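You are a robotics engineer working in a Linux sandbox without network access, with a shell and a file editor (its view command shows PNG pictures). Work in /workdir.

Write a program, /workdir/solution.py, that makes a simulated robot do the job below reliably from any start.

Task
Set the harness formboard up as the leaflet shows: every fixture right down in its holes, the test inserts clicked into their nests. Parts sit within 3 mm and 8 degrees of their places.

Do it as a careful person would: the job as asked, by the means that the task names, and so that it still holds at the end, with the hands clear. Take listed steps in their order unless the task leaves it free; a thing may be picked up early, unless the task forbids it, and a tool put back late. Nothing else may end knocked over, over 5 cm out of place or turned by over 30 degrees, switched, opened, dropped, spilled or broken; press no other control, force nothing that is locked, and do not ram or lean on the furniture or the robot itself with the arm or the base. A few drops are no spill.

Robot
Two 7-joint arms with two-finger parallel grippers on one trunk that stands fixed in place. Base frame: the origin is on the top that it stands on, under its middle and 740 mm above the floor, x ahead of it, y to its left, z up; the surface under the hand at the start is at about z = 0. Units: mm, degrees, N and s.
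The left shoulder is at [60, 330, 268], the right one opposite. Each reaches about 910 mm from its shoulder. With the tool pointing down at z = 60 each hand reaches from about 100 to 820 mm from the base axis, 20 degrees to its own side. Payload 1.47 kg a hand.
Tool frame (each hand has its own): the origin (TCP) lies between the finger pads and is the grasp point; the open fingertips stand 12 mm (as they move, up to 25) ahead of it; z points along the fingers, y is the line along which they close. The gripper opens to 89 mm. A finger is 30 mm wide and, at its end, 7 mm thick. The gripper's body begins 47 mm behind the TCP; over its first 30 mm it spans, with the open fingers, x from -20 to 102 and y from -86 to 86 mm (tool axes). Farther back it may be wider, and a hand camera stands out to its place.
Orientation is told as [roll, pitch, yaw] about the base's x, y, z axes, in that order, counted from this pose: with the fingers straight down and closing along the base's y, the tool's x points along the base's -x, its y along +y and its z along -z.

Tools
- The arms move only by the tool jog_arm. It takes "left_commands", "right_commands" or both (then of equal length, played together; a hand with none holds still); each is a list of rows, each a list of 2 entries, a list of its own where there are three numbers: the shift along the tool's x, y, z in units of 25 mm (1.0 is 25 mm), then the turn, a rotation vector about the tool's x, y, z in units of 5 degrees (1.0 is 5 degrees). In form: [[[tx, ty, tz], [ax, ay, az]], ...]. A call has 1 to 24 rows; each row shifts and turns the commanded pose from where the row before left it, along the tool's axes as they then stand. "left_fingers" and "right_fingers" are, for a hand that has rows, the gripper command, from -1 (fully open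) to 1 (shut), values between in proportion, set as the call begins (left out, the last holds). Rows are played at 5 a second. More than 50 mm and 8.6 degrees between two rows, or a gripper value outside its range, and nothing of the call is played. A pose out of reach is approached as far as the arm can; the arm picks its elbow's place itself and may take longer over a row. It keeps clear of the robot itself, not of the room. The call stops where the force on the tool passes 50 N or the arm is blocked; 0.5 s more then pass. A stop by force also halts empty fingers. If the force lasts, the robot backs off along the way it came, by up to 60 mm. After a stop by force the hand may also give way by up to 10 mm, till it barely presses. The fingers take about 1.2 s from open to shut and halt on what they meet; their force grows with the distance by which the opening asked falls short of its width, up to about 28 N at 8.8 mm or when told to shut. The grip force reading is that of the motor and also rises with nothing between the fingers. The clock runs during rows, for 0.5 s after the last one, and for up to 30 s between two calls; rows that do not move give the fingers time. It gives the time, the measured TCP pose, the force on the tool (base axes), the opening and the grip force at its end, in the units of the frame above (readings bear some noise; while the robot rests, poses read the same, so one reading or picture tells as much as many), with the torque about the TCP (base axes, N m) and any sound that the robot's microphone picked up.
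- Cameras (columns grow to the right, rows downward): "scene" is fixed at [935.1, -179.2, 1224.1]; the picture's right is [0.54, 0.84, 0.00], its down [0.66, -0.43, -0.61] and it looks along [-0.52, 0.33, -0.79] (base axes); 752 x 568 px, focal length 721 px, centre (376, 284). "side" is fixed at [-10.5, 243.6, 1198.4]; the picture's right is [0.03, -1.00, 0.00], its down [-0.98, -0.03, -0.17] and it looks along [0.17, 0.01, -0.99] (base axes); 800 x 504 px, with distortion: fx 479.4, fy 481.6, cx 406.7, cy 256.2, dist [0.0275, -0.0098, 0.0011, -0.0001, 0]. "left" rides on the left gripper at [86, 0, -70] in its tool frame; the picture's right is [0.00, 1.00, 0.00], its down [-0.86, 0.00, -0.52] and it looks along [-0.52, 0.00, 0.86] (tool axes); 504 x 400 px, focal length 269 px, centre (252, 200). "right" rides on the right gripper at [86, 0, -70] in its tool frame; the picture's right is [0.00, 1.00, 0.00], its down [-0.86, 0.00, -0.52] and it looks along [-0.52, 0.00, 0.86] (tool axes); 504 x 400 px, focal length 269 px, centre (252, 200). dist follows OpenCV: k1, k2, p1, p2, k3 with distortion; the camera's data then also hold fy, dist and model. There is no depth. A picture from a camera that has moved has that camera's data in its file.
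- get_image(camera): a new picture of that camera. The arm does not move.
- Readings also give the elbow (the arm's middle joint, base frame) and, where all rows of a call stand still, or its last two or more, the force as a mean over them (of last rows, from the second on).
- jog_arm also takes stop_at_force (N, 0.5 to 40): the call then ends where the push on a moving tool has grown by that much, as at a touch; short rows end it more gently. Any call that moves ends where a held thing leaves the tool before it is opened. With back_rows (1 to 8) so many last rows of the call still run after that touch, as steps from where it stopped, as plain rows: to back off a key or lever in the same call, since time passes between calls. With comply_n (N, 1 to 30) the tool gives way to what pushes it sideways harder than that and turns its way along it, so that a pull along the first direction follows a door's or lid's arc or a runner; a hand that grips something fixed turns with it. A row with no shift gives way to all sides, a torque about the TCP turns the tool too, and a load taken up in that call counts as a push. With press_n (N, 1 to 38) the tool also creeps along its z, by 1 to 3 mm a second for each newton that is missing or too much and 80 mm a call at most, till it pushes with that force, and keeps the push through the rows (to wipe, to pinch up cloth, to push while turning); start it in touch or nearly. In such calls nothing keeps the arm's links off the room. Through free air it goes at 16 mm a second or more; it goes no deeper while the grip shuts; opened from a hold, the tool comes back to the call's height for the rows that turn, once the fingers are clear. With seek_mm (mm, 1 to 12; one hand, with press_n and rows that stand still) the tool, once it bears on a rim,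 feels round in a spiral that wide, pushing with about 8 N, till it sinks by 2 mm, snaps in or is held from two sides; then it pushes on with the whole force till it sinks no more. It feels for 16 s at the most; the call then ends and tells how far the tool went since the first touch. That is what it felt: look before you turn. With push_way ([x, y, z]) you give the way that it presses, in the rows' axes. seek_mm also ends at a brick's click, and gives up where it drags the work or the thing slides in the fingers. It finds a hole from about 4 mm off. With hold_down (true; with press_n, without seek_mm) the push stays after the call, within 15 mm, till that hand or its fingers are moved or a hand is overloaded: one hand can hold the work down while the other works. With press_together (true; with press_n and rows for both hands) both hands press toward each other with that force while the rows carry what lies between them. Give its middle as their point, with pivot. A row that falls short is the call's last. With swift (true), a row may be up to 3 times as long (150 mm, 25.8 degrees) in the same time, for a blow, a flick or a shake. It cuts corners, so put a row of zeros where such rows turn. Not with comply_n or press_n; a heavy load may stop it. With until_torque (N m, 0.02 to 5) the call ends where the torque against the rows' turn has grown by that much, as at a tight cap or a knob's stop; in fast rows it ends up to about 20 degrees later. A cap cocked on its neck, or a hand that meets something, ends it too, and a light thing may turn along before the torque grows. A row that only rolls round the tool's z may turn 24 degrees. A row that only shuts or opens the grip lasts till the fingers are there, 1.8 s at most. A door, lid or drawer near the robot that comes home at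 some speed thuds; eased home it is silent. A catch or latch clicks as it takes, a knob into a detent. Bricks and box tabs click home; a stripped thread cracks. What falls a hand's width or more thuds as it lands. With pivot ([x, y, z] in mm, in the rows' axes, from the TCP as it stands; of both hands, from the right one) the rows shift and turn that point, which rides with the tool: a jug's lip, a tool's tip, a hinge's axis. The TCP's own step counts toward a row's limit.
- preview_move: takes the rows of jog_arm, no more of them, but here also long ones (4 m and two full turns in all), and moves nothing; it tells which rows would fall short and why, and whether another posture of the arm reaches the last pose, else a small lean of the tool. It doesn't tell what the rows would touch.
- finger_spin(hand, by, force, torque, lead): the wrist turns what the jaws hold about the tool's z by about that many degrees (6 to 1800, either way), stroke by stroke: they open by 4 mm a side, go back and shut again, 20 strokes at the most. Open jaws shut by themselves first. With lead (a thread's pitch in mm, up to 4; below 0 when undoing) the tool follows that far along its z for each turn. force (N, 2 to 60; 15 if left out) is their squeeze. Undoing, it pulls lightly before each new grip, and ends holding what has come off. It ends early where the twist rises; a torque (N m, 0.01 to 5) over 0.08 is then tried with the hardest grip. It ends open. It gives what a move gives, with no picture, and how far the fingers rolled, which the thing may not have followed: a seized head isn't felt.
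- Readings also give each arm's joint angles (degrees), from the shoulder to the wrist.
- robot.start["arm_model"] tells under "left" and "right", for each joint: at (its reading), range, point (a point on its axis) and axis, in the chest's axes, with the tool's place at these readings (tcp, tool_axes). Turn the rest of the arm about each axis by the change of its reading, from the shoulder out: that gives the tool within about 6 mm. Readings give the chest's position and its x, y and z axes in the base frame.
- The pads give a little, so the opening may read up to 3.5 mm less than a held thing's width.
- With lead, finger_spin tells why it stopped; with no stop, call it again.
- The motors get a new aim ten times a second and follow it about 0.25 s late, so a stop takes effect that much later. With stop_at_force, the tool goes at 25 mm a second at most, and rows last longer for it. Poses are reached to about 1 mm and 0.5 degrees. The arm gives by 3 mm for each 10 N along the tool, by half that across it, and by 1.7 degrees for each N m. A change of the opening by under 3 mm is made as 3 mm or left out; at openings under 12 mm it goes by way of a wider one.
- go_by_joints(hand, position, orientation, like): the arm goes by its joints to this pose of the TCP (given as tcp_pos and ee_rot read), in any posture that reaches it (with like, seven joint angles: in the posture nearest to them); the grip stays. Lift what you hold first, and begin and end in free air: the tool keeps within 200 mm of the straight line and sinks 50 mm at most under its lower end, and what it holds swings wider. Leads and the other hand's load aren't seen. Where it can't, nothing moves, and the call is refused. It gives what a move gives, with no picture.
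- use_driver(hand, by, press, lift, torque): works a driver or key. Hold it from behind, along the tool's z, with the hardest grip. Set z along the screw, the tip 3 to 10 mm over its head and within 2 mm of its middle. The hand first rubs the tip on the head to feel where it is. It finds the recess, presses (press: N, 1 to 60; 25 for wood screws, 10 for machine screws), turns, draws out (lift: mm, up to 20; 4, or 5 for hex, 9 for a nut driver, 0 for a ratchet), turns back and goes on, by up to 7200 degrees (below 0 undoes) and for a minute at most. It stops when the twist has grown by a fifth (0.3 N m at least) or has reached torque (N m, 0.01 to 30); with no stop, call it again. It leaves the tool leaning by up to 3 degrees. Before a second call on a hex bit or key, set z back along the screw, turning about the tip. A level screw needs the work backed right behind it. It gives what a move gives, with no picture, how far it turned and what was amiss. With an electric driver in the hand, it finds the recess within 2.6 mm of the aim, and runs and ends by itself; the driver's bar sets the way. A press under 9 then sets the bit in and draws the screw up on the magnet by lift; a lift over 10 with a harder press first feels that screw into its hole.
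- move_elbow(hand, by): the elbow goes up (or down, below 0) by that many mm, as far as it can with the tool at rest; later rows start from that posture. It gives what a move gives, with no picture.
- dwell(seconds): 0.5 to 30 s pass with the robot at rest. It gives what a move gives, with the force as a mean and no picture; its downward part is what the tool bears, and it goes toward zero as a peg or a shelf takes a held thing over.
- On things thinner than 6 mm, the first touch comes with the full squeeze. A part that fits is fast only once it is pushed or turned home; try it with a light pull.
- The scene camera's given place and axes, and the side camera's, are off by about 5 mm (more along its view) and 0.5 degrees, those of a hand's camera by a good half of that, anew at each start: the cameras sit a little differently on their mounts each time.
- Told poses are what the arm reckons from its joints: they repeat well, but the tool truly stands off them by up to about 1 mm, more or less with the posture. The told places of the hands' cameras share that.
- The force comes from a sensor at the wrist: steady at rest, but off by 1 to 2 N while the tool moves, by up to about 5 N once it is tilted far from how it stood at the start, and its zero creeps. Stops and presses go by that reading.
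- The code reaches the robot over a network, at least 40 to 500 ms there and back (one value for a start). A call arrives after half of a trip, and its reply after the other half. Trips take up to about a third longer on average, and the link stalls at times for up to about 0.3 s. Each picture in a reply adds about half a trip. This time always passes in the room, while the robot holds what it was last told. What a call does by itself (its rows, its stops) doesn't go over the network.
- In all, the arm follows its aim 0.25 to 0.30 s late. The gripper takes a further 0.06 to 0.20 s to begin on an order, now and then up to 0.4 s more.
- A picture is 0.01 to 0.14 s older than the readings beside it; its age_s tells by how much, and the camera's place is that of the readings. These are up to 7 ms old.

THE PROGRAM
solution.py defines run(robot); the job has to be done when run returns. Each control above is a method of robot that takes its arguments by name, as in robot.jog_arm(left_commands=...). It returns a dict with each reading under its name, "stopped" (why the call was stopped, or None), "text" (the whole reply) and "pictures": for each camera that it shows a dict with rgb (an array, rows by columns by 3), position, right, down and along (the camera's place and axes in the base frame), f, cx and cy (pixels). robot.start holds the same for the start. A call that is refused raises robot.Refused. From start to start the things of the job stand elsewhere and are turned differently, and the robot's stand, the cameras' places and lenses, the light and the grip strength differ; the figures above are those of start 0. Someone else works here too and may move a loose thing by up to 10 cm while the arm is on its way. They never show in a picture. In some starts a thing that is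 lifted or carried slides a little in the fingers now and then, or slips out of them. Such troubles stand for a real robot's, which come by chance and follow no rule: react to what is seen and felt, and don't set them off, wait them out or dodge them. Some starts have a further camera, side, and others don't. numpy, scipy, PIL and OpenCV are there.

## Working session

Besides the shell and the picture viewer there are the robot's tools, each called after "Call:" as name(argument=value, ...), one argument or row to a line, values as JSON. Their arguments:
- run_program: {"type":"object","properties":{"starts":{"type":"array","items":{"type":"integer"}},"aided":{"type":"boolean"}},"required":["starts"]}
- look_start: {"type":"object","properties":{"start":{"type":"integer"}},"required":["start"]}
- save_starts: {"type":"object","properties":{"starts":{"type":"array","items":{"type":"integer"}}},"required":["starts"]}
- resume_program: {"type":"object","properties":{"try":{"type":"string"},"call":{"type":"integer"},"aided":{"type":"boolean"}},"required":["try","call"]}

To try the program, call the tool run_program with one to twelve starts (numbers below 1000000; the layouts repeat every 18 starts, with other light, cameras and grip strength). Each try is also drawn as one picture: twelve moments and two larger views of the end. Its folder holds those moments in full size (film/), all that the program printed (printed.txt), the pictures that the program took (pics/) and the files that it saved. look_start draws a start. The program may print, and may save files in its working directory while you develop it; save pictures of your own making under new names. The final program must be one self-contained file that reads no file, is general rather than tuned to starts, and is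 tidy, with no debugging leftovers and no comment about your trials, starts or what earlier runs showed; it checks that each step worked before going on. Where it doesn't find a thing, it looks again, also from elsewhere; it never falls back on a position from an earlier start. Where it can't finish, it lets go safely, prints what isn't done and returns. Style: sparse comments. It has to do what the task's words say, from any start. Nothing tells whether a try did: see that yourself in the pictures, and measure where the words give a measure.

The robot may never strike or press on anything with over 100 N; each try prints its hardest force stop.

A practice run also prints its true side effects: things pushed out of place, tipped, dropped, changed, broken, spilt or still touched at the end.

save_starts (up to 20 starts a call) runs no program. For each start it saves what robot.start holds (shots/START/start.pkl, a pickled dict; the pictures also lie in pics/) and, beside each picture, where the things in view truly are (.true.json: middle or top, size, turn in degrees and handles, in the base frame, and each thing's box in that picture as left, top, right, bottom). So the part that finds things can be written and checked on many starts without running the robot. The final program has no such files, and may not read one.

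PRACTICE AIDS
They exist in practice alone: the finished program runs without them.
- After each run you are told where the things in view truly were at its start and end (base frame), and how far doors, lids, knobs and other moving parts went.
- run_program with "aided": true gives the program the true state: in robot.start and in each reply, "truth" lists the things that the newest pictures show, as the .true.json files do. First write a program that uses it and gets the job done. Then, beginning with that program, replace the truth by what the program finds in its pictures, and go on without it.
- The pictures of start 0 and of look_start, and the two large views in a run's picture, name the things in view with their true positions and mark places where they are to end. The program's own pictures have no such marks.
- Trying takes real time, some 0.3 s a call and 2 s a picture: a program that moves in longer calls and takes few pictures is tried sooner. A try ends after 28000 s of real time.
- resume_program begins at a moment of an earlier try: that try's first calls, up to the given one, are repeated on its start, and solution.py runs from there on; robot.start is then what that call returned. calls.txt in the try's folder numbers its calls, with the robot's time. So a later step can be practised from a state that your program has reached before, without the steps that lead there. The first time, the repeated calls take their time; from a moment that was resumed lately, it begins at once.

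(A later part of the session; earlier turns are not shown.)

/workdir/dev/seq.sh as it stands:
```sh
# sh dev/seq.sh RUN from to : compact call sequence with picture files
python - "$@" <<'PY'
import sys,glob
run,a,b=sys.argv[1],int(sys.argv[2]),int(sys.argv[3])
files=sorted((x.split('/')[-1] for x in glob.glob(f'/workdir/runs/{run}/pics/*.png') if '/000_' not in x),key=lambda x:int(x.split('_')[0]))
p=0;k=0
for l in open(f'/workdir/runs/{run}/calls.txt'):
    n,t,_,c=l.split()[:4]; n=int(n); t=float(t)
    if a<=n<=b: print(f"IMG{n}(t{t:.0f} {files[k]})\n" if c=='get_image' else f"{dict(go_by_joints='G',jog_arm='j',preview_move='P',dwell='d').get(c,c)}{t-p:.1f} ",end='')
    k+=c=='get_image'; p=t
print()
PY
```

View /workdir/dev/v/a.png

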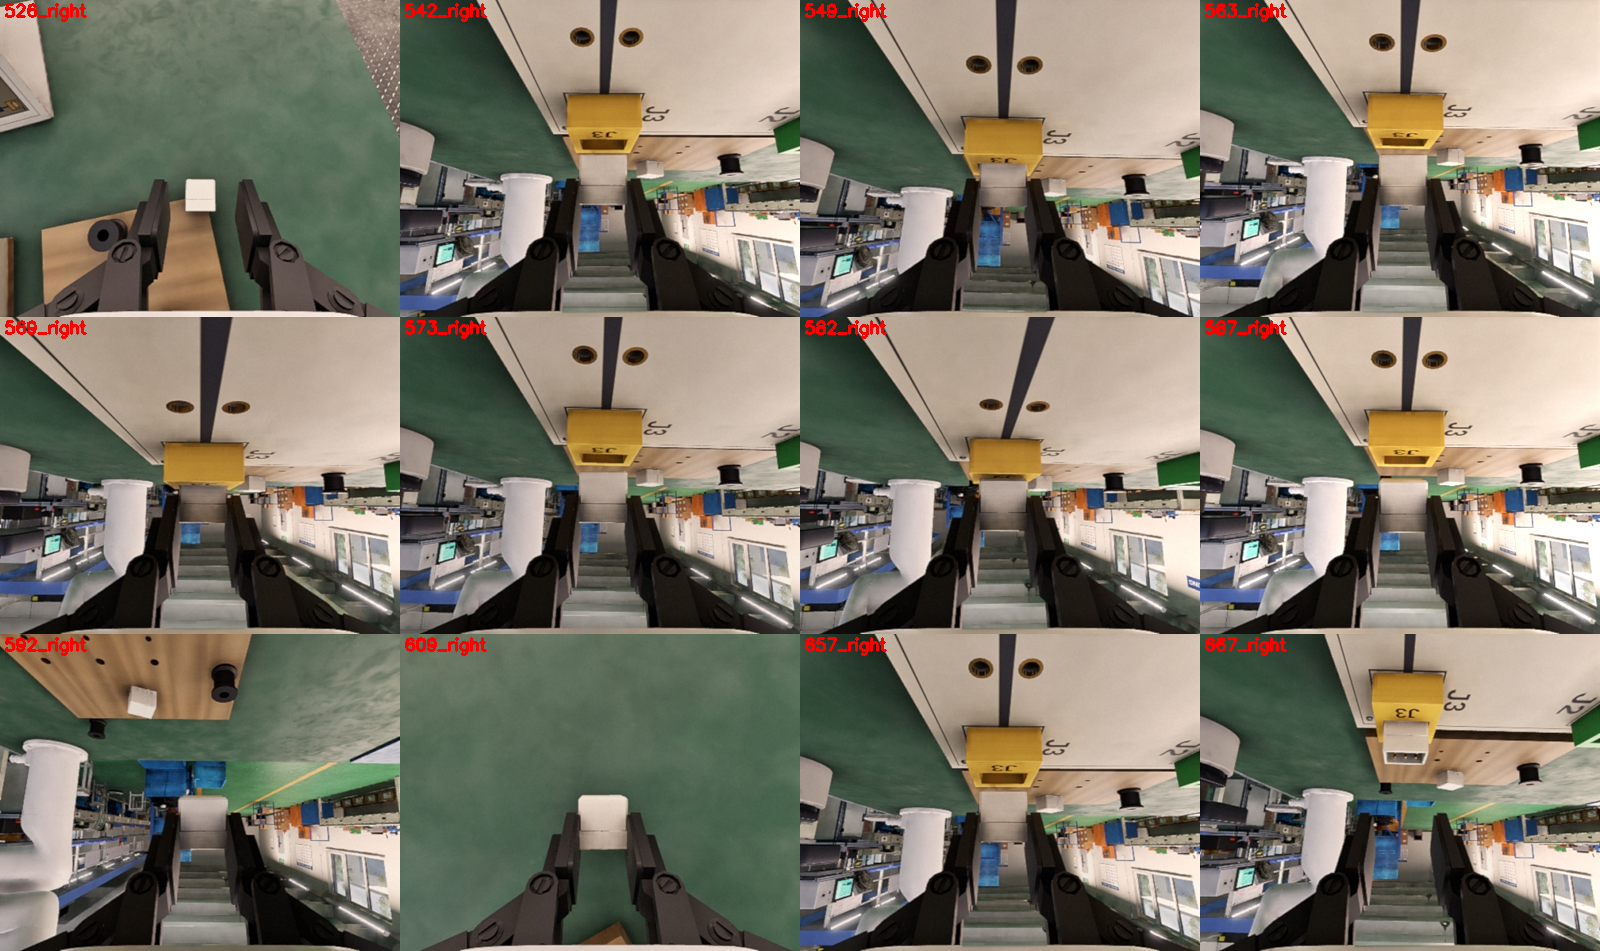

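```bash
cd /workdir && sed -n 1129,1230p solution.py; echo ......; sed -n 1707,2157p solution.py
```

```text
    def viewpoints(self, target, distance, slant, earlier=(), ignore=None, facing=None):
        """Postures, best first, that show the target from about that distance and slant, and from a new side."""
        busy = self.other.load is not None
        choice = grid(range(0, 360, 15), (-25, -10, 5, 18, 31) + (44,) * busy, (1, 1.25, 1.55) + (1.9,) * busy)
        tools = np.array([pose(R=rot(Z, yaw) @ rot(Y, pitch) @ DOWN) for yaw, pitch, _ in choice])
        cameras = tools @ self.mount
        tools[:, :3, 3] = target - cameras[:, :3, 2] * choice[:, 2:] * distance - cameras[:, :3, 3]
        q, ok = self.kin.postures(tools)
        if not ok.any():
            return []
        q, choice, cameras = q[ok], choice[ok], tools[ok] @ self.mount
        room, own = self.margins(q, self.hand_spheres(), self.cell.things(), self.cell.headroom - 40,
                                 self.other.q if busy else None)
        cost = (((np.degrees(np.arccos(-cameras[:, 2, 2])) - slant) / 18) ** 2 + 3 * (choice[:, 2] - 1) + self.effort(q)
                + np.abs(q - self.q).max(1) / 400 + np.clip(1 - room / 50, 0, 1) + np.clip(1 - own / 50, 0, 1))
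        for view in earlier:
            apart = np.linalg.norm(cameras[:, :3, 2] - unit(target - view.eye), axis=1)
            cost += (3 + 5 * busy) * np.exp(-(apart / 0.75) ** 2)
        if facing is not None:
            cost += 12 * np.clip(0.7 + cameras[:, :3, 2] @ facing, 0, 1)
        spots = target + grid((-14, 14), (-14, 14), (-4, 12))
        things, spheres = self.cell.frame() + self.cell.things(ignore), NO_SPHERES
        if busy:
            part, G = self.other.load
            spots = apply(self.other.T @ G, part.shape.points[::6])
            things, spheres = things + self.other.fingers(), self.other.spheres()
        usable = [k for k in np.argsort(cost) if room[k] > 20 and own[k] > ROOMY][:25 + 50 * busy]
        for k in usable:
            cost[k] += (4 + 4 * busy) * (1 - in_sight(cameras[k, :3, 3], spots, things, spheres).mean())
        return [(cost[k], q[k]) for k in sorted(usable, key=cost.__getitem__)]


def camera_pose(picture):
    axes = np.c_[picture["right"], picture["down"], picture["along"]]
    return pose(picture["position"], Rotation.from_matrix(axes).as_matrix())


# ---------------------------------------------------------------- the work cell

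SURE, DOUBTFUL = 0.5, 0.28


class Cell:
    """The robot with what it knows of the bench."""

    def __init__(self, robot):
        self.robot, self.readings, self.heard = robot, dict(robot.start), []
        self.arms = [Arm(self, hand) for hand in HANDS]
        self.board, self.leaflet, self.racks, self.parts = None, None, [], []
        self.headroom, self.views, self.doubts = 310.0, [], []

    def call(self, name, **arguments):
        try:
            reply = getattr(self.robot, name)(**arguments)
        except self.robot.Refused as refusal:
            raise Trouble(f"{name} was refused: {refusal}") from None
        self.readings.update(reply)
        self.heard += ["snap"] * ("snap" in str(reply.get("heard")))
        return reply

    def frame(self):
        """The tall things that hide parts of the bench."""
        leaflet = [] if self.leaflet is None else [(LEAFLET, self.leaflet)]
        return [(MAST, pose()), *((COLUMN, arm.column[1]) for arm in self.arms), *leaflet]

    def furniture(self):
        if self.board is None:
            return []
        return [(BOARD, self.board), *((RACK, T) for T in self.racks), (LEAFLET, self.leaflet)]

    def things(self, *but):
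        held = [arm.load[0] for arm in self.arms if arm.load]
        return self.furniture() + [(p.shape, p.T) for p in self.parts if p not in but and p not in held]

    def vacant(self, points):
        """Where a loose part can be at all."""
        under = (np.abs(apply(inv(self.leaflet), points))[:, :2] < LEAFLET.high[:2]).all(1)
        room = clearance(np.c_[points, np.zeros(len(points))][:, None], self.frame())
        return ~under & (points[:, 2] < 80) & (room > 7)

    def scene(self):
        picture = self.robot.get_image(camera="scene")["pictures"]["scene"]
        return View(picture, camera_pose(picture), self.frame(), np.vstack([arm.spheres() for arm in self.arms]), 5)

    def look_at(self, target, distance, slant, earlier=(), ignore=None, arms=None, facing=None):
        """A picture of the target by whichever hand sees it best."""
        options = []
        for arm in arms or self.arms:
            postures = arm.viewpoints(target, distance, slant, earlier, ignore, facing)[:3]
            options += [(cost + 1.2 * arm.parked, q, arm) for cost, q in postures]
        for _, q, arm in sorted(options, key=lambda option: option[0]):
            try:
                if not arm.other.load:
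                    arm.other.park()
                arm.travel(q)
                self.views.append(arm.look())
                return self.views[-1]
            except Trouble as trouble:
                print("Trouble:", trouble)
        return None

    def find_furniture(self):
......
class Job(Cell):
    """Takes the parts to their seats, one by one."""

    def __init__(self, robot):
        super().__init__(robot)
        self.lost, self.clicked = [], set()

    def seat(self, slot):
        _, place, turn = PLAN[slot]
        return self.board @ pose(place, rot(Z, turn))

    def open_slots(self, kind):
        """A kind's empty seats; an insert's needs its nest and a sleeve's its post."""
        filled = {part.slot for part in self.parts}
        return [slot for slot, (name, _, _) in enumerate(PLAN)
                if name == kind and slot not in filled and (slot not in BEARERS or BEARERS[slot] in filled)]

    def unclicked(self):
        return [part for part in self.parts if part.shape is INSERT and part.slot not in {None, *self.clicked}]

    def source_site(self, part, grips=None):
        return Site(self, part.shape, likenesses(part.shape, part.T), self.things(part), grips)

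    def seat_site(self, part, slot, grips=None):
        poses = likenesses(part.shape, self.seat(slot))
        entry = ENTRY[part.shape]._replace(highest=ENTRY[part.shape].highest + 1.2 * bool(grips))
        return Site(self, part.shape, poses, self.things(part), grips, entry=entry, plays=PLAYS[1:])

    def onward_site(self, part):
        slots = [slot for slot, (name, _, _) in enumerate(PLAN) if name == part.kind]
        return self.seat_site(part, (self.open_slots(part.kind) + slots)[0])

    def advance(self, kind):
        """Makes the next move for a kind: a part to its seat, or else to a better place, or another out of the way."""
        if not self.loose(kind):
            self.survey([kind])
        slots, parts = self.open_slots(kind), self.loose(kind)
        if not parts:
            raise Trouble(f"no loose {kind} was found")
        for part, slot in itertools.product(parts, slots):
            if near_pose(part.shape, part.T, self.seat(slot), 2.8, 6):
                return self.confirm(part, slot, [])
        sources, seats = [self.source_site(part) for part in parts], [self.seat_site(parts[0], slot) for slot in slots]
        costs = np.array([[min(estimate(source, seat), 12) - 4 * min(part.fit, SURE) for seat in seats]
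                          for part, source in zip(parts, sources)])
        i, j = min(zip(*linear_sum_assignment(costs)), key=lambda pair: costs[pair])
        part, source, slot = parts[i], sources[i], slots[j]
        seat = self.seat_site(part, slot)
        cost, stances = choose(source, seat)
        if cost > 9 and seat.usable.any() and self.move_aside(part, seat, cost):
            return None
        if not stances:
            return self.make_room(part, slot, choose(seat)[1] is None)
        self.pick(part, stances[0])
        return self.put_in(stances[0].arm, slot)

    def move_aside(self, part, onward, limit=np.inf):
        """Puts a part down where it can be taken better; tells whether there was such a move."""
        source = self.source_site(part)
        if choose(source)[1] is None:
            source = self.source_site(part, source.skewed_grips())
        if estimate(source) > limit - 3 or not source.usable.any():
            return False
        for poses in stations(self, part, source.grips, source.best, onward)[:8]:
            station = Site(self, part.shape, poses, self.things(part), source.grips, source.usable, ON_TOP)
            cost, stances = choose(source, station)
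            if cost < limit:
                self.pick(part, stances[0])
                self.put_down(stances[0].arm, poses)
                return True
        return False

    def make_room(self, part, slot, at_seat):
        """Moves a loose part that stands in the way of another."""
        spot = self.seat(slot)[:3, 3] if at_seat else part.place
        near = [p for p in self.parts if p is not part and p.slot is None and np.linalg.norm(p.place - spot) < 130]
        for other in sorted(near, key=lambda p: np.linalg.norm(p.place - spot)):
            if self.move_aside(other, self.onward_site(other)):
                return
        if at_seat or part.fit < SURE or not self.nudge(part):
            self.doubts.append((part.kind, part.place))
            self.lose(part)
            raise Trouble(f"no way was found to move the {part.kind}")

    def nudge(self, part):
        """Pushes a part out of a tight place; tells whether there was a way to do so."""
        things = self.things(part)
        for arm, tool, stroke in pushes(self, part):
            way = way_down(arm, shifted(tool, stroke), 0, 0, things) and way_down(arm, tool, 0, 0, self.things())
            if way:
                arm.set_jaws(0)
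                arm.approach(Stance(arm, part.T, tool, 0, 0, *way))
                arm.setbacks.append((tool, 2))
                if arm.jog(shifted(tool, upward(tool) * 25), 5, stop_at_force=8) and arm.jog(tool, 3, stop_at_force=4):
                    arm.jog(shifted(tool, stroke), 3, stop_at_force=5)
                    part.T = shifted(part.T, 0.9 * (arm.T - tool)[:3, 3])
                    arm.jog(shifted(arm.aim, -0.2 * stroke), 3, stop_at_force=5)
                arm.rise()
                self.views = []
                self.lose(part)
                return True
        return False

    def lose(self, part):
        self.parts.remove(part)
        self.lost.append(part)

    def pick(self, part, stance):
        arm, shape, opening = stance.arm, part.shape, stance.width + 2 * stance.play
        arm.set_jaws(opening)
        arm.approach(stance)
        view, things = arm.look(), self.things(part)
        view.slack = 0.3
        seen, fit = refine(shape, stance.part, [view], things, (stance.part, np.eye(3), (1.5, 1.5, 0.3, 0.5, 0.5, 2)))
        hidden = view.shows(apply(seen, shape.points), things).mean() < 0.4
        self.views = [view]
        if not hidden and (fit < 0.25 or gap(seen, stance.part)[0] > 3.5):
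            self.lose(part)
            raise Trouble(f"the {part.kind} is no longer where it was")
        seen = stance.part if hidden else seen
        tool = seen @ inv(stance.part) @ stance.tool
        up, self.views = upward(tool), []
        down = arm.jog(shifted(tool, up * 25), 5, stop_at_force=8) and arm.settle(shifted(tool, up * 12))
        down = down and (arm.jog(shifted(arm.aim, -up * 12), 3, stop_at_force=5) or gap(arm.T, tool)[0] < 2.5)
        if down:
            arm.set_jaws(0)
        if not down or not -3.5 < arm.opening - stance.width < 1.5:
            arm.set_jaws(opening)
            arm.setbacks.append((stance.tool, 2))
            self.doubts += [(part.kind, part.place)] * int(down)
            self.lose(part)
            raise Trouble(f"the {part.kind} was not gripped")
        G, closing = inv(arm.T) @ seen, stance.part[:3, :3].T @ stance.tool[:3, 1]
        G = pose(G[:3, 3] * [1, 0, 1], align(G[:3, :3] @ closing.round(), Y) @ G[:3, :3])
        arm.load, arm.width, height = (part, G), stance.width, arm.T[2, 3]
        for _ in range(2):
            arm.rise()
        if arm.T[2, 3] < height + 15 or not arm.holding:
            arm.setbacks.append((stance.tool, 2))
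            raise Trouble(f"the {part.kind} did not come up")

    def held_grip(self, arm):
        return Grips([inv(arm.load[1])], [arm.width], [0.0], [0])

    def carry_to(self, arm, site):
        """Brings the held part over a site; returns the stance there."""
        cost, stances = choose(site.only(arm))
        if cost > 14:
            raise Trouble(f"the {arm.load[0].kind} can't be put there as it is held")
        arm.approach(stances[0])
        if not arm.holding:
            raise Trouble(f"the {arm.load[0].kind} slipped out")
        return stances[0]

    def look_at_board(self, arm):
        """A picture, and the motion from the board as it is known to the board as that picture shows it."""
        view, known = arm.look(), arm.board
        view.slack = 0.01
        things = [(p.shape, arm.T @ arm.load[1] if arm.load and p is arm.load[0] else p.T) for p in self.parts]
        prior = (known, np.eye(3), (0.8, 0.8, 0.5, 0.05, 0.05, 0.15))
        local, fit = refine(BOARD, known, [view], things, prior, (4, 3, 2, 1.5, 1.5))
        return view, (local if fit > 0.4 else known) @ inv(self.board)

    def fit_load(self, arm, views):
        """The held part's pose and fit: near where it was gripped, and anywhere it may have slid or swung to."""
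        part, G = arm.load
        tool, things, tips = arm.T, self.things(), pose(18 * Z)
        prior = held_prior(tool @ G, tool, *((0.5, 2), (2, 6))[len(views) - 1])
        T, fit = near = refine(part.shape, tool @ G, views, things, prior)
        poses = np.array([tool @ tips @ pose([x, 0, z], rot(Y, angle)) @ inv(tips) @ G
                          for x, z, angle in grid(range(-12, 13, 2), range(-12, 13, 2), range(-42, 43, 6))])
        for k in np.argsort(-search(part.shape, views, poses, 1.2, things)[1])[:4]:
            U, other = refine(part.shape, poses[k], views, things, held_prior(poses[k], tool, 3, 8))
            if other > fit + 0.06:
                T, fit = U, other - 0.06
        return near, (T, fit)

    def look_at_load(self, arm, view, doubtful=False):
        """Finds how the part sits in the hand; tells whether that is certain.

        The hand's own camera judges a swing poorly, so the other hand takes a look if there seems to be one."""
        part, G = arm.load
        if not arm.holding:
            raise Trouble(f"the {part.kind} slipped out")
        (T, fit), (U, _) = self.fit_load(arm, [view])
        certain = fit > 0.4 and near_pose(part.shape, U, T, 2.5, 5) and not arm.regripped
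        if doubtful or not certain or not near_pose(part.shape, U, arm.T @ G, 1.3, 2.5):
            side = self.look_at((arm.T @ G)[:3, 3], 210, 55, [view], arms=[arm.other])
            arm.other.park()
            self.views = []
            if side:
                side.T, side.slack = arm.board @ inv(arm.other.board) @ side.T, 0.7
                certain, (T, fit) = True, self.fit_load(arm, [view, side])[1]
                arm.width = arm.opening if arm.regripped else arm.width
        if certain and fit < 0.22:
            raise Trouble(f"the {part.kind} can't be made out in the hand")
        arm.load = part, inv(arm.T) @ T
        return certain

    def show_load(self, arm):
        """Takes the held part to where the other hand's camera can see it."""
        tools = all_poses([(400, -40 * arm.kin.side, 200)], [rot(Z, yaw) @ arm.T[:3, :3] for yaw in range(0, 360, 20)])
        q = arm.kin.postures(tools)[0]
        arm.rise()
        arm.travel(q[(reach_costs(arm, tools, self.things()) + np.abs(q - arm.q).max(1) / 200).argmin()])
        self.look_at_load(arm, arm.look(), True)

    def put_in(self, arm, slot):
        part, stance = arm.load[0], None
        shape, entry, doubtful = part.shape, ENTRY[part.shape], part.fit < SURE
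        for _ in range(5):
            stance = stance or self.carry_to(arm, self.seat_site(part, slot, self.held_grip(arm)))
            if arm.regripped:
                raise Trouble(f"the {part.kind} has slid off the pads")
            goal, before = nearest_likeness(shape, stance.part, self.seat(slot)), arm.load[1]
            over = shifted(arm.board @ inv(self.board) @ goal, Z * (entry.meets + 10)) @ inv(before)
            if not arm.jog(over, 5, stop_at_force=6):
                self.lost += [Part(kind, goal, 0) for kind in SHAPES if self.missing(kind, SURE) > 0]
                raise Trouble(f"the {part.kind} met something over its seat")
            view, correction = self.look_at_board(arm)
            if not self.look_at_load(arm, view, doubtful) and (doubtful or arm.regripped):
                self.show_load(arm)
            if gap(arm.T, over)[0] > 5 or not near_pose(shape, before, arm.load[1], 2.5, 5):
                arm.rise()
                stance, doubtful = None, False
                continue
            self.heard, doubtful = [], True
            if self.lower_in(arm, nearest_likeness(shape, arm.T @ arm.load[1], correction @ goal)):
                self.let_go(arm, stance.play)
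                self.clicked = self.clicked | {slot} if "snap" in self.heard else self.clicked - {slot}
                view, correction = self.look_at_board(arm)
                view.T = inv(correction) @ view.T
                return self.confirm(part, slot, [view])
            arm.jog(shifted(arm.aim, Z * (entry.meets + 8)), 4, stop_at_force=20)
            if not arm.holding:
                raise Trouble(f"the {part.kind} slipped out")
        arm.setbacks.append((arm.T, 3))
        raise Trouble(f"the {part.kind} did not go in")

    def lower_in(self, arm, goal):
        """Lowers the held part into its holes; tells whether it is seen to be in them."""
        part, G = arm.load
        tool, entry = goal @ inv(G), ENTRY[part.shape]
        rise = min(release_height(part.shape, goal, tool, arm.width, entry), entry.highest)
        arm.settle(shifted(tool, Z * (entry.meets + 2.5)))
        error = arm.T[:3, 3] - tool[:3, 3]
        arrived = arm.jog(shifted(arm.aim, Z * (rise - error[2])), 1.5, stop_at_force=3.5)
        strayed, on_rim = False, not arrived and arm.T[2, 3] - tool[2, 3] > max(rise + 2, entry.meets - 4)
        if on_rim and arm.holding and not arm.regripped:
            arm.press(9, 2, seek_mm=4)
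            strayed = np.linalg.norm((arm.T - tool)[:2, 3]) > 1.8 or arm.T[2, 3] - tool[2, 3] > rise + 1.5
        if strayed or arm.regripped:
            if not self.look_at_load(arm, self.look_at_board(arm)[0], True):
                return False
        if not arm.holding:
            raise Trouble(f"the {part.kind} slipped out")
        T = arm.T @ arm.load[1]
        height = T[2, 3] - goal[2, 3]
        return height < entry.meets - 3 and near_pose(part.shape, T, shifted(goal, Z * height), 3, 7)

    def let_go(self, arm, play):
        part, G = arm.load
        part.T, arm.load, self.views = arm.T @ G, None, []
        arm.set_jaws(arm.width + 2 * play)
        self.call("dwell", seconds=0.5)
        arm.rise()

    def sits(self, part, slot, views, height, tilt):
        """Whether the pictures show the part in its seat, within that height and tilt."""
        # An insert stands proud until it has clicked, and the black sleeve looks nearer than it is.
        proud = {INSERT: slot not in self.clicked, SLEEVE: 1.2}.get(part.shape, 0)
        goal, things = shifted(self.seat(slot), Z * proud), self.things(part)
        fits = [refine(part.shape, T, views, things, (T, np.eye(3), (0.4, 0.4, 3, 2, 2, 1)))
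                for T in (shifted(goal, Z * rise) for rise in (0, 4, 8, 12))]
        T, fit = max(fits, key=lambda found: found[1] - 0.01 * abs(found[0][2, 3] - goal[2, 3]))
        if part.shape is INSERT and (openness(goal, Z, views, things) or 1) < OPEN_END - 0.03:
            return False
        return fit > 0.3 and abs(T[2, 3] - goal[2, 3]) < height and angle_between(T[:3, 2], Z) < tilt

    def confirm(self, part, slot, views):
        """Takes the part as seated once pictures show it right down; one picture will do only if it leaves no doubt."""
        part.slot, place = None, self.seat(slot)[:3, 3]
        for _ in range(4):
            limits = (2.3, 5) if len(views) > 1 else (1.5, 3.5 * (part.shape is not INSERT))
            if views and self.sits(part, slot, views, *limits):
                part.T, part.slot = self.seat(slot), slot
                return
            if len(views) < 3:
                views = views + list(filter(None, [self.look_at(place, 200, 38, views, part)]))
        self.lose(part)
        raise Trouble(f"the {part.kind} is not right down in its seat")

    def click(self, part):
        """Presses an insert home with the shut fingertips across its rim."""
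        part.presses += 1
        tools = np.array([pose(apply(part.T, Z * 15), part.T[:3, :3] @ rot(Z, half + yaw) @ DOWN @ rot(X, lean))
                          @ pose([0, -7 * np.sign(lean), -tip_reach(0)])
                          for half, yaw, lean in grid((0, 180), (0, -20, 20), (0, -12, 12, -24, 24, -36, 36))])
        bias, things = (1 + tools[:, 2, 2]) * 15 + np.abs(tools[:, :3, 0] @ part.T[:3, 1]), self.things(part)
        options = [(cost + arm.parked, tool, arm) for arm in self.arms
                   for cost, tool in zip(reach_costs(arm, tools, things) + setback_costs(arm, tools) + bias, tools)]
        for cost, tool, arm in sorted(options, key=lambda option: option[0]):
            way = np.isfinite(cost) and way_down(arm, tool, 0, 0, things)
            if way:
                break
        else:
            raise Trouble("the insert can't be reached to press it")
        arm.set_jaws(0)
        arm.approach(Stance(arm, part.T, tool, 0, 0, *way))
        arm.setbacks.append((tool, 1))
        tool, self.heard = self.look_at_board(arm)[1] @ tool, []
        idle = arm.read("contact_force")
        if arm.jog(shifted(tool, Z * 15), 5, stop_at_force=5) and arm.settle(shifted(tool, Z * 6)):
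            arm.jog(shifted(arm.aim, -Z * 10), 1, stop_at_force=3)
        touch = arm.T[2, 3] - tool[2, 3]
        # Small steps keep the snap gentle, and giving way sideways keeps the push straight.
        for force in range(8, 39, 3):
            if abs(touch) < 4 and "snap" not in self.heard:
                arm.press(force, 4, (arm.read("contact_force") - idle) * [0.2, 0.2, 0])
        arm.rise()
        self.views = []
        if "snap" not in self.heard:
            self.confirm(part, part.slot, [])
            raise Trouble("the insert did not click")
        self.clicked.add(part.slot)

    def put_down(self, arm, poses):
        part = arm.load[0]
        stance = self.carry_to(arm, Site(self, part.shape, poses, self.things(part), self.held_grip(arm), entry=ON_TOP))
        arm.jog(shifted(stance.tool, Z * 20), 5, stop_at_force=5)
        self.look_at_load(arm, self.look_at_board(arm)[0], part.fit < SURE)
        tool = stance.part @ inv(arm.load[1])
        if gap(tool, stance.tool)[1] > 8:
            raise Trouble(f"the {part.kind} has swung in the hand")
        arm.jog(shifted(tool, Z * 5), 3, stop_at_force=5)
        arm.jog(shifted(tool, -Z * 1.5), 0.7, stop_at_force=2)
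        self.let_go(arm, stance.play)
        self.lose(part)

    def set_aside(self, arm):
        """Gets rid of a held part: at a free place if it can, else straight down where it is."""
        part, fetch = arm.load[0], np.full((2, 2, 1), np.inf)
        fetch[self.arms.index(arm), 0] = 0
        onward = self.onward_site(part)
        for attempt in range(4):
            if not arm.holding:
                return
            part.T = arm.T @ arm.load[1]
            options = stations(self, part, self.held_grip(arm), fetch, onward)
            try:
                if options:
                    return self.put_down(arm, options[min(attempt, len(options) - 1)])
            except Trouble as trouble:
                print("Trouble:", trouble)
                arm.rise()
        if arm.holding:
            arm.jog(shifted(arm.aim, -Z * arm.aim[2, 3]), 4, stop_at_force=3)
            self.let_go(arm, PLAYS[0])
            self.lose(part)

    def free_hands(self):
        for arm in self.arms:
            if arm.load:
                self.call("dwell", seconds=2)
            arm.rise()
            if arm.holding:
                self.set_aside(arm)
            if arm.load:
                part, G = arm.load
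                part.T, arm.load = arm.T @ G, None
                self.lose(part)

    def find_lost(self):
        """Looks for strayed parts, first where they were last known to be."""
        while self.lost:
            part = self.lost.pop()
            found = self.inspect(part.kind, part.place, 22) if part.place[2] < 70 else None
            if found and found.fit > SURE and not any(map(found.overlaps, self.parts)):
                self.parts.append(found)
            else:
                self.survey([part.kind], part.place)

    def prepare(self):
        self.find_furniture()
        for arm in self.arms[::-1]:
            self.calibrate(arm)
        self.board = pose(blend(*(arm.board for arm in self.arms), 0.5)[:3, 3] * [1, 1, 0],
                          rot(Z, np.mean([rotvec(arm.board[:3, :3])[2] for arm in self.arms])))
        self.racks = [self.board @ pose([0, y, 0]) for y in (-365, 365)]
        self.survey(SHAPES)

    def fill(self, kind):
        """Works on one kind until its seats are filled, or until too much has gone wrong."""
        end = min(self.readings["t"] + PATIENCE / 4, PATIENCE)
        for _ in range(8 + 6 * len(self.open_slots(kind))):
            if self.readings["t"] > end:
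                return
            try:
                self.free_hands()
                self.find_lost()
                proud = [part for part in self.unclicked() if part.kind == kind and part.presses < 3]
                if proud:
                    self.click(proud[0])
                elif self.open_slots(kind):
                    self.advance(kind)
                else:
                    return
            except FAILURES as trouble:
                print("Trouble:", trouble)

    def check(self):
        """Looks at the seated parts once more, but for those under another; tells whether all of them still sit."""
        self.views, seated = [], [part for part in self.parts if part.slot is not None]
        for y in (-170, -60, 60, 170):
            self.look_at(apply(self.board, [0, y, BOARD_TOP]), 250, 30, self.views[-1:])
        for part in sorted(seated, key=lambda part: -part.slot):
            try:
                if not any(BEARERS.get(other.slot) == part.slot for other in self.parts):
                    self.confirm(part, part.slot, self.showing(part.place, 320, part)[:2])
            except Trouble as trouble:
                print("Trouble:", trouble)
        return not self.lost

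    def undone(self):
        done = {part.slot for part in self.parts if part not in self.unclicked()}
        return [name for slot, (name, _, _) in enumerate(PLAN) if slot not in done]

    def do(self):
        self.prepare()
        for _ in range(3):
            for kind in SHAPES:
                self.fill(kind)
            self.free_hands()
            if self.readings["t"] > PATIENCE or self.check() and not self.undone():
                return

    def withdraw(self):
        self.free_hands()
        for arm in self.arms:
            arm.park()


def run(robot):
    job = Job(robot)
    for step in (job.do, job.withdraw):
        try:
            step()
        except FAILURES as trouble:
            print("Trouble:", trouble)
    undone = job.undone()
    print("Not done: " + ", ".join(undone) if undone else "All parts are seated.")
```

Call:
run_program(
  starts=[88,89,90,91,92,99],
  aided=false,
)

```text
start 88: the program ran to its end; ended at 4647 s after 2568 calls; force stops 0; side effects: none; picture: runs/036_start88/film.png
truly, at the start (base frame, mm): orange routing fork middle [287.0, 356.0, 32.0], turned 72.0 degrees; orange routing fork middle [269.0, 611.0, 32.0], turned -25.0 degrees; blue routing fork middle [474.0, 325.0, 8.0], turned 150.0 degrees; blue routing fork middle [156.0, 195.0, 32.0], turned 3.0 degrees; blue routing fork middle [104.0, 436.0, 32.0], turned 162.0 degrees; blue routing fork middle [450.0, 469.0, 32.0], turned -5.0 degrees; corner post middle [511.0, 438.0, 29.0], turned 158.0 degrees; corner sleeve middle [349.0, -160.0, 13.0], turned 103.0 degrees; corner post middle [361.0, 625.0, 29.0], turned -135.0 degrees; corner sleeve middle [502.0, -310.0, 13.0], turned -64.0 degrees; red connector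 nest middle [350.0, -225.0, 20.0], turned -90.0 degrees; green connector nest middle [240.0, -225.0, 20.0], turned -90.0 degrees; yellow connector nest middle [295.0, -225.0, 20.0], turned -90.0 degrees; test insert middle [385.0, -310.0, 27.0], turned -48.0 degrees; test insert middle [258.0, -399.0, 11.0], turned -65.0 degrees; test insert middle [308.0, -305.0, 27.0], turned 98.0 degrees
truly, at the end (base frame, mm): orange routing fork middle [325.0, 225.0, 48.0], turned 90.0 degrees; orange routing fork middle [325.0, 160.0, 48.0], turned 89.0 degrees; blue routing fork middle [360.0, 65.0, 48.0], turned -52.0 degrees; blue routing fork middle [289.0, 65.0, 48.0], turned -129.0 degrees; blue routing fork middle [250.0, -40.0, 48.0], turned -90.0 degrees; blue routing fork middle [400.0, -40.0, 48.0], turned -90.0 degrees; corner post middle [379.0, 8.0, 45.0], turned 105.0 degrees; corner sleeve middle [272.0, 8.0, 51.0], turned 14.0 degrees; corner post middle [272.0, 8.0, 45.0], turned 135.0 degrees; corner sleeve middle [379.0, 8.0, 51.0], turned -144.0 degrees; red connector nest middle [325.0, 300.0, 32.0], turned 90.0 degrees; green connector nest middle [765.0, 713.0, 15.0], turned -75.0 degrees; yellow connector nest middle [250.0, -103.0, 32.0], turned -90.0 degrees; test insert middle [250.0, -108.0, 52.0], turned 90.0 degrees; test insert middle [258.0, -399.0, 11.0], turned -65.0 degrees; test insert middle [325.0, 305.0, 52.0], turned -90.0 degrees
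Trouble: the green nest did not come up
Trouble: the left arm was stopped on its way: stopped (left hand): the held thing left the tool; the commanded pose is now the measured one
Trouble: no loose green nest was found
Trouble: no loose green nest was found
Trouble: no loose green nest was found
Trouble: no loose green nest was found
Trouble: the left arm was stopped on its way: stopped (left hand): the held thing left the tool; the commanded pose is now the measured one
Trouble: no loose green nest was found
Trouble: no loose green nest was found
Trouble: no loose green nest was found
Trouble: no loose green nest was found
Trouble: no loose green nest was found
Trouble: no loose green nest was found
Trouble: no loose green nest was found
Not done: green nest, insert

start 89: the program ran to its end; ended at 1370 s after 785 calls; force stops 0; side effects: none; picture: runs/036_start89/film.png
truly, at the start (base frame, mm): orange routing fork middle [527.0, 321.0, 32.0], turned -176.0 degrees; orange routing fork middle [426.0, 567.0, 32.0], turned -116.0 degrees; blue routing fork middle [148.0, 155.0, 32.0], turned 103.0 degrees; blue routing fork middle [340.0, 361.0, 32.0], turned -40.0 degrees; blue routing fork middle [349.0, 570.0, 32.0], turned -151.0 degrees; blue routing fork middle [80.0, 435.0, 32.0], turned -127.0 degrees; corner post middle [498.0, 409.0, 29.0], turned 63.0 degrees; corner sleeve middle [214.0, -407.0, 13.0], turned 83.0 degrees; corner post middle [562.0, 473.0, 29.0], turned -87.0 degrees; corner sleeve middle [463.0, -310.0, 13.0], turned -88.0 degrees; red connector nest middle [350.0, -225.0, 20.0], turned -90.0 degrees; green connector nest middle [148.0, -167.0, 16.0], turned 17.0 degrees; yellow connector nest middle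 [288.0, -164.0, 16.0], turned -180.0 degrees; test insert middle [364.0, -284.0, 27.0], turned -82.0 degrees; test insert middle [252.0, -260.0, 27.0], turned -67.0 degrees; test insert middle [303.0, -292.0, 31.0], turned -91.0 degrees
truly, at the end (base frame, mm): orange routing fork middle [325.0, 225.0, 48.0], turned 90.0 degrees; orange routing fork middle [325.0, 160.0, 48.0], turned 90.0 degrees; blue routing fork middle [400.0, -40.0, 48.0], turned 90.0 degrees; blue routing fork middle [361.0, 65.0, 48.0], turned 129.0 degrees; blue routing fork middle [289.0, 65.0, 48.0], turned 51.0 degrees; blue routing fork middle [250.0, -40.0, 48.0], turned 90.0 degrees; corner post middle [271.0, 8.0, 45.0], turned -26.0 degrees; corner sleeve middle [379.0, 9.0, 51.0], turned 159.0 degrees; corner post middle [379.0, 9.0, 45.0], turned 166.0 degrees; corner sleeve middle [271.0, 9.0, 51.0], turned 85.0 degrees; red connector nest middle [325.0, 300.0, 32.0], turned 90.0 degrees; green connector nest middle [400.0, -103.0, 32.0], turned -90.0 degrees; yellow connector nest middle [250.0, -103.0, 32.0], turned -90.0 degrees; test insert middle [400.0, -108.0, 52.0], turned 90.0 degrees; test insert middle [325.0, 305.0, 52.0], turned -90.0 degrees; test insert middle [250.0, -108.0, 52.0], turned 90.0 degrees
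All parts are seated.

start 90: the program ran to its end; ended at 1523 s after 793 calls; force stops 0; side effects: none; picture: runs/036_start90/film.png
truly, at the start (base frame, mm): orange routing fork middle [17.0, 569.0, 32.0], turned 115.0 degrees; orange routing fork middle [513.0, 686.0, 32.0], turned 14.0 degrees; blue routing fork middle [345.0, 742.0, 32.0], turned 178.0 degrees; blue routing fork middle [522.0, 528.0, 32.0], turned 164.0 degrees; blue routing fork middle [112.0, 655.0, 32.0], turned -179.0 degrees; blue routing fork middle [231.0, 788.0, 32.0], turned -168.0 degrees; corner post middle [367.0, 510.0, 29.0], turned 129.0 degrees; corner sleeve middle [431.0, -59.0, 13.0], turned 53.0 degrees; corner post middle [132.0, 768.0, 29.0], turned 127.0 degrees; corner sleeve middle [252.0, -152.0, 29.0], turned -58.0 degrees; red connector nest middle [300.0, -75.0, 20.0], turned -90.0 degrees; green connector nest middle [132.0, -127.0, 15.0], turned 86.0 degrees; yellow connector nest middle [245.0, -75.0, 20.0], turned -90.0 degrees; test insert middle [345.0, -227.0, 11.0], turned 78.0 degrees; test insert middle [143.0, -229.0, 11.0], turned -178.0 degrees; test insert middle [213.0, -249.0, 11.0], turned -123.0 degrees
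truly, at the end (base frame, mm): orange routing fork middle [275.0, 310.0, 48.0], turned 91.0 degrees; orange routing fork middle [275.0, 375.0, 48.0], turned 90.0 degrees; blue routing fork middle [310.0, 215.0, 48.0], turned -52.0 degrees; blue routing fork middle [200.0, 110.0, 48.0], turned 90.0 degrees; blue routing fork middle [350.0, 110.0, 48.0], turned -90.0 degrees; blue routing fork middle [240.0, 215.0, 48.0], turned -128.0 degrees; corner post middle [221.0, 158.0, 45.0], turned 171.0 degrees; corner sleeve middle [221.0, 159.0, 51.0], turned -39.0 degrees; corner post middle [329.0, 158.0, 45.0], turned -109.0 degrees; corner sleeve middle [329.0, 158.0, 51.0], turned -59.0 degrees; red connector nest middle [275.0, 450.0, 32.0], turned 89.0 degrees; green connector nest middle [350.0, 47.0, 32.0], turned -90.0 degrees; yellow connector nest middle [200.0, 47.0, 32.0], turned -90.0 degrees; test insert middle [200.0, 42.0, 52.0], turned 90.0 degrees; test insert middle [350.0, 42.0, 52.0], turned 90.0 degrees; test insert middle [275.0, 455.0, 52.0], turned 89.0 degrees
Trouble: no clear way for the arm
Trouble: no clear way for the arm
Trouble: no clear way for the arm
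Trouble: no clear way for the arm
Trouble: no clear way for the arm
Trouble: no clear way for the arm
All parts are seated.

start 91: the program ran to its end; ended at 1874 s after 987 calls; force stops 0; side effects: none; picture: runs/036_start91/film.png
truly, at the start (base frame, mm): orange routing fork middle [207.0, 594.0, 32.0], turned 85.0 degrees; orange routing fork middle [124.0, 399.0, 32.0], turned 123.0 degrees; blue routing fork middle [49.0, 418.0, 32.0], turned -94.0 degrees; blue routing fork middle [379.0, 361.0, 8.0], turned -179.0 degrees; blue routing fork middle [95.0, 207.0, 32.0], turned 63.0 degrees; blue routing fork middle [569.0, 463.0, 32.0], turned -136.0 degrees; corner post middle [163.0, 547.0, 9.0], turned 88.0 degrees; corner sleeve middle [317.0, -367.0, 13.0], turned -105.0 degrees; corner post middle [400.0, 591.0, 29.0], turned 88.0 degrees; corner sleeve middle [459.0, -159.0, 13.0], turned 97.0 degrees; red connector nest middle [350.0, -225.0, 20.0], turned -90.0 degrees; green connector nest middle [24.0, -133.0, 16.0], turned -84.0 degrees; yellow connector nest middle [255.0, -166.0, 15.0], turned -179.0 degrees; test insert middle [391.0, -311.0, 27.0], turned 62.0 degrees; test insert middle [188.0, -294.0, 11.0], turned 98.0 degrees; test insert middle [258.0, -296.0, 27.0], turned 38.0 degrees
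truly, at the end (base frame, mm): orange routing fork middle [325.0, 160.0, 48.0], turned -90.0 degrees; orange routing fork middle [325.0, 225.0, 48.0], turned 90.0 degrees; blue routing fork middle [400.0, -40.0, 48.0], turned 90.0 degrees; blue routing fork middle [289.0, 65.0, 48.0], turned 52.0 degrees; blue routing fork middle [250.0, -40.0, 48.0], turned 91.0 degrees; blue routing fork middle [360.0, 65.0, 48.0], turned 128.0 degrees; corner post middle [271.0, 8.0, 45.0], turned -29.0 degrees; corner sleeve middle [379.0, 8.0, 51.0], turned 126.0 degrees; corner post middle [379.0, 8.0, 45.0], turned -12.0 degrees; corner sleeve middle [271.0, 8.0, 51.0], turned 8.0 degrees; red connector nest middle [325.0, 300.0, 32.0], turned 90.0 degrees; green connector nest middle [400.0, -103.0, 32.0], turned -91.0 degrees; yellow connector nest middle [250.0, -103.0, 32.0], turned -90.0 degrees; test insert middle [250.0, -108.0, 52.0], turned 90.0 degrees; test insert middle [400.0, -108.0, 52.0], turned 89.0 degrees; test insert middle [325.0, 305.0, 52.0], turned -90.0 degrees
All parts are seated.

start 92: the program ran to its end; ended at 1686 s after 913 calls; force stops 0; side effects: none; picture: runs/036_start92/film.png
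truly, at the start (base frame, mm): orange routing fork middle [190.0, 359.0, 32.0], turned 83.0 degrees; orange routing fork middle [406.0, 566.0, 32.0], turned -65.0 degrees; blue routing fork middle [569.0, 437.0, 32.0], turned 26.0 degrees; blue routing fork middle [459.0, 424.0, 32.0], turned -45.0 degrees; blue routing fork middle [397.0, 620.0, 32.0], turned 82.0 degrees; blue routing fork middle [151.0, 459.0, 32.0], turned 174.0 degrees; corner post middle [269.0, 356.0, 21.0], turned -67.0 degrees; corner sleeve middle [350.0, -402.0, 13.0], turned -95.0 degrees; corner post middle [418.0, 368.0, 29.0], turned -76.0 degrees; corner sleeve middle [472.0, -183.0, 13.0], turned 87.0 degrees; red connector nest middle [350.0, -225.0, 20.0], turned -90.0 degrees; green connector nest middle [187.0, -284.0, 15.0], turned -107.0 degrees; yellow connector nest middle [295.0, -225.0, 20.0], turned -90.0 degrees; test insert middle [408.0, -390.0, 11.0], turned -84.0 degrees; test insert middle [258.0, -392.0, 11.0], turned 9.0 degrees; test insert middle [333.0, -300.0, 27.0], turned -83.0 degrees
truly, at the end (base frame, mm): orange routing fork middle [325.0, 225.0, 48.0], turned 90.0 degrees; orange routing fork middle [325.0, 160.0, 48.0], turned 90.0 degrees; blue routing fork middle [250.0, -40.0, 48.0], turned 90.0 degrees; blue routing fork middle [400.0, -40.0, 48.0], turned -90.0 degrees; blue routing fork middle [289.0, 65.0, 48.0], turned -128.0 degrees; blue routing fork middle [361.0, 65.0, 48.0], turned 128.0 degrees; corner post middle [379.0, 8.0, 45.0], turned 15.0 degrees; corner sleeve middle [379.0, 9.0, 51.0], turned -157.0 degrees; corner post middle [271.0, 8.0, 45.0], turned -165.0 degrees; corner sleeve middle [272.0, 9.0, 51.0], turned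 -105.0 degrees; red connector nest middle [325.0, 300.0, 32.0], turned 90.0 degrees; green connector nest middle [400.0, -103.0, 32.0], turned -90.0 degrees; yellow connector nest middle [250.0, -103.0, 32.0], turned -90.0 degrees; test insert middle [400.0, -108.0, 52.0], turned 90.0 degrees; test insert middle [325.0, 305.0, 52.0], turned -90.0 degrees; test insert middle [250.0, -108.0, 52.0], turned 90.0 degrees
Trouble: the sleeve was not gripped
Trouble: the orange fork was not gripped
All parts are seated.

start 99: the program ran to its end; ended at 1710 s after 918 calls; force stops 0; side effects: none; picture: runs/036_start99/film.png
truly, at the start (base frame, mm): orange routing fork middle [344.0, 330.0, 32.0], turned -148.0 degrees; orange routing fork middle [508.0, 163.0, 32.0], turned -100.0 degrees; blue routing fork middle [453.0, 149.0, 32.0], turned -160.0 degrees; blue routing fork middle [127.0, -110.0, 32.0], turned 143.0 degrees; blue routing fork middle [74.0, 140.0, 32.0], turned 65.0 degrees; blue routing fork middle [129.0, 76.0, 32.0], turned 14.0 degrees; corner post middle [616.0, 74.0, 29.0], turned 116.0 degrees; corner sleeve middle [188.0, -599.0, 13.0], turned -111.0 degrees; corner post middle [452.0, 90.0, 29.0], turned 32.0 degrees; corner sleeve middle [157.0, -468.0, 13.0], turned 98.0 degrees; red connector nest middle [462.0, -582.0, 15.0], turned 65.0 degrees; green connector nest middle [240.0, -525.0, 20.0], turned -90.0 degrees; yellow connector nest middle [295.0, -525.0, 20.0], turned -90.0 degrees; test insert middle [363.0, -688.0, 14.0], turned -30.0 degrees; test insert middle [239.0, -690.0, 11.0], turned 138.0 degrees; test insert middle [280.0, -602.0, 27.0], turned 32.0 degrees
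truly, at the end (base frame, mm): orange routing fork middle [325.0, -140.0, 48.0], turned 91.0 degrees; orange routing fork middle [325.0, -75.0, 48.0], turned 90.0 degrees; blue routing fork middle [250.0, -340.0, 48.0], turned 90.0 degrees; blue routing fork middle [289.0, -235.0, 48.0], turned 52.0 degrees; blue routing fork middle [400.0, -340.0, 48.0], turned -90.0 degrees; blue routing fork middle [361.0, -234.0, 48.0], turned 128.0 degrees; corner post middle [379.0, -291.0, 45.0], turned 15.0 degrees; corner sleeve middle [379.0, -291.0, 51.0], turned 115.0 degrees; corner post middle [271.0, -292.0, 45.0], turned 18.0 degrees; corner sleeve middle [271.0, -292.0, 51.0], turned -160.0 degrees; red connector nest middle [325.0, 0.0, 32.0], turned 90.0 degrees; green connector nest middle [400.0, -403.0, 32.0], turned -90.0 degrees; yellow connector nest middle [250.0, -403.0, 32.0], turned -89.0 degrees; test insert middle [325.0, 5.0, 52.0], turned -91.0 degrees; test insert middle [400.0, -408.0, 52.0], turned 90.0 degrees; test insert middle [250.0, -408.0, 52.0], turned -88.0 degrees
Trouble: the blue fork met something over its seat
All parts are seated.
```

```bash
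cd /workdir; cmp solution.py dev/solution_034.py && echo same; sh dev/seq.sh 036_start88 190 420 | cut -c1-260
```

```text
same
j2.7 d1.2 IMG192(t394 227_right.png)
j1.3 j2.5 j1.6 d1.2 j1.7 j1.4 d1.2 IMG200(t405 235_right.png)
G3.2 G2.9 d1.1 IMG204(t413 239_right.png)
j3.7 G2.9 G2.5 G1.5 G2.4 G1.6 G1.6 G2.6 G2.5 G2.7 G2.1 G3.6 P0.2 d1.1 IMG219(t444 256_left.png)
j3.1 j1.2 j0.9 j0.9 j1.1 j1.7 j2.1 j1.7 j1.5 j1.5 j0.9 d2.7 G1.8 d1.2 IMG234(t466 272_left.png)
G2.4 d1.2 IMG237(t470 275_left.png)
G4.0 d1.1 IMG240(t475 278_left.png)
G3.8 d1.1 IMG243(t480 281_left.png)
j8.8 G2.1 P0.2 d1.2 IMG248(t493 287_left.png)
j3.7 j1.2 j0.9 j0.9 j0.9 j1.5 j2.1 j1.7 j1.9 G2.3 G2.6 G1.5 G1.5 d2.6 G2.8 d1.1 IMG265(t522 305_left.png)
G1.7 d1.2 IMG268(t525 308_left.png)
G2.4 d1.1 IMG271(t529 311_left.png)
G3.2 d1.2 IMG274(t534 314_left.png)
G3.3 d1.1 IMG277(t538 317_left.png)
G2.8 G2.7 G2.6 d1.2 IMG282(t548 323_left.png)
G3.9 d1.1 IMG285(t553 326_left.png)
G3.0 G2.4 d1.2 IMG289(t560 330_left.png)
G2.0 G2.3 d1.1 IMG293(t565 334_left.png)
G2.0 G2.4 G2.9 d1.2 IMG298(t574 340_left.png)
G3.7 G1.7 G2.3 d1.2 IMG303(t583 345_left.png)
G3.3 d1.3 IMG306(t588 348_left.png)
G2.2 G1.7 d1.2 IMG310(t593 352_left.png)
G3.2 G1.8 G2.8 d1.2 IMG315(t602 357_right.png)
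G3.4 G2.5 G2.4 d1.1 IMG320(t612 363_left.png)
G2.9 G1.6 G3.2 G2.9 d1.2 IMG326(t624 369_right.png)
G1.9 G1.6 G2.4 d1.3 IMG331(t631 374_right.png)
G3.4 G3.0 d1.1 IMG335(t639 379_right.png)
G3.2 G1.7 G2.9 d1.2 IMG340(t648 384_left.png)
G2.5 G2.5 G1.8 G1.9 d1.1 IMG346(t658 390_left.png)
G2.1 G3.7 d1.2 IMG350(t665 394_left.png)
G3.8 G1.6 G1.7 d1.2 IMG355(t674 400_left.png)
G3.2 d1.2 IMG358(t678 403_left.png)
G2.5 G1.9 d1.2 IMG362(t684 407_left.png)
G2.7 d1.2 IMG365(t688 410_left.png)
G2.3 G2.5 d1.2 IMG369(t694 414_left.png)
G3.1 G2.3 d1.1 IMG373(t701 418_left.png)
G3.1 G2.6 G1.9 d1.3 IMG378(t710 424_left.png)
G3.7 G1.8 G1.6 d1.1 IMG383(t718 429_left.png)
G3.6 G2.4 G1.6 d1.2 IMG388(t727 434_left.png)
G3.4 G2.0 G3.0 G1.9 d1.2 IMG394(t739 440_right.png)
G2.4 G1.5 d1.2 IMG398(t744 444_right.png)
G2.6 d1.2 IMG401(t748 448_right.png)
G2.5 G1.9 G1.1 d1.1 IMG406(t755 453_right.png)
G4.2 G1.9 G1.3 d1.1 IMG411(t764 458_right.png)
G2.4 d1.1 IMG414(t768 461_right.png)
G4.9 G1.8 G1.2 d1.2 IMG419(t777 466_right.png)
G3.9 
```

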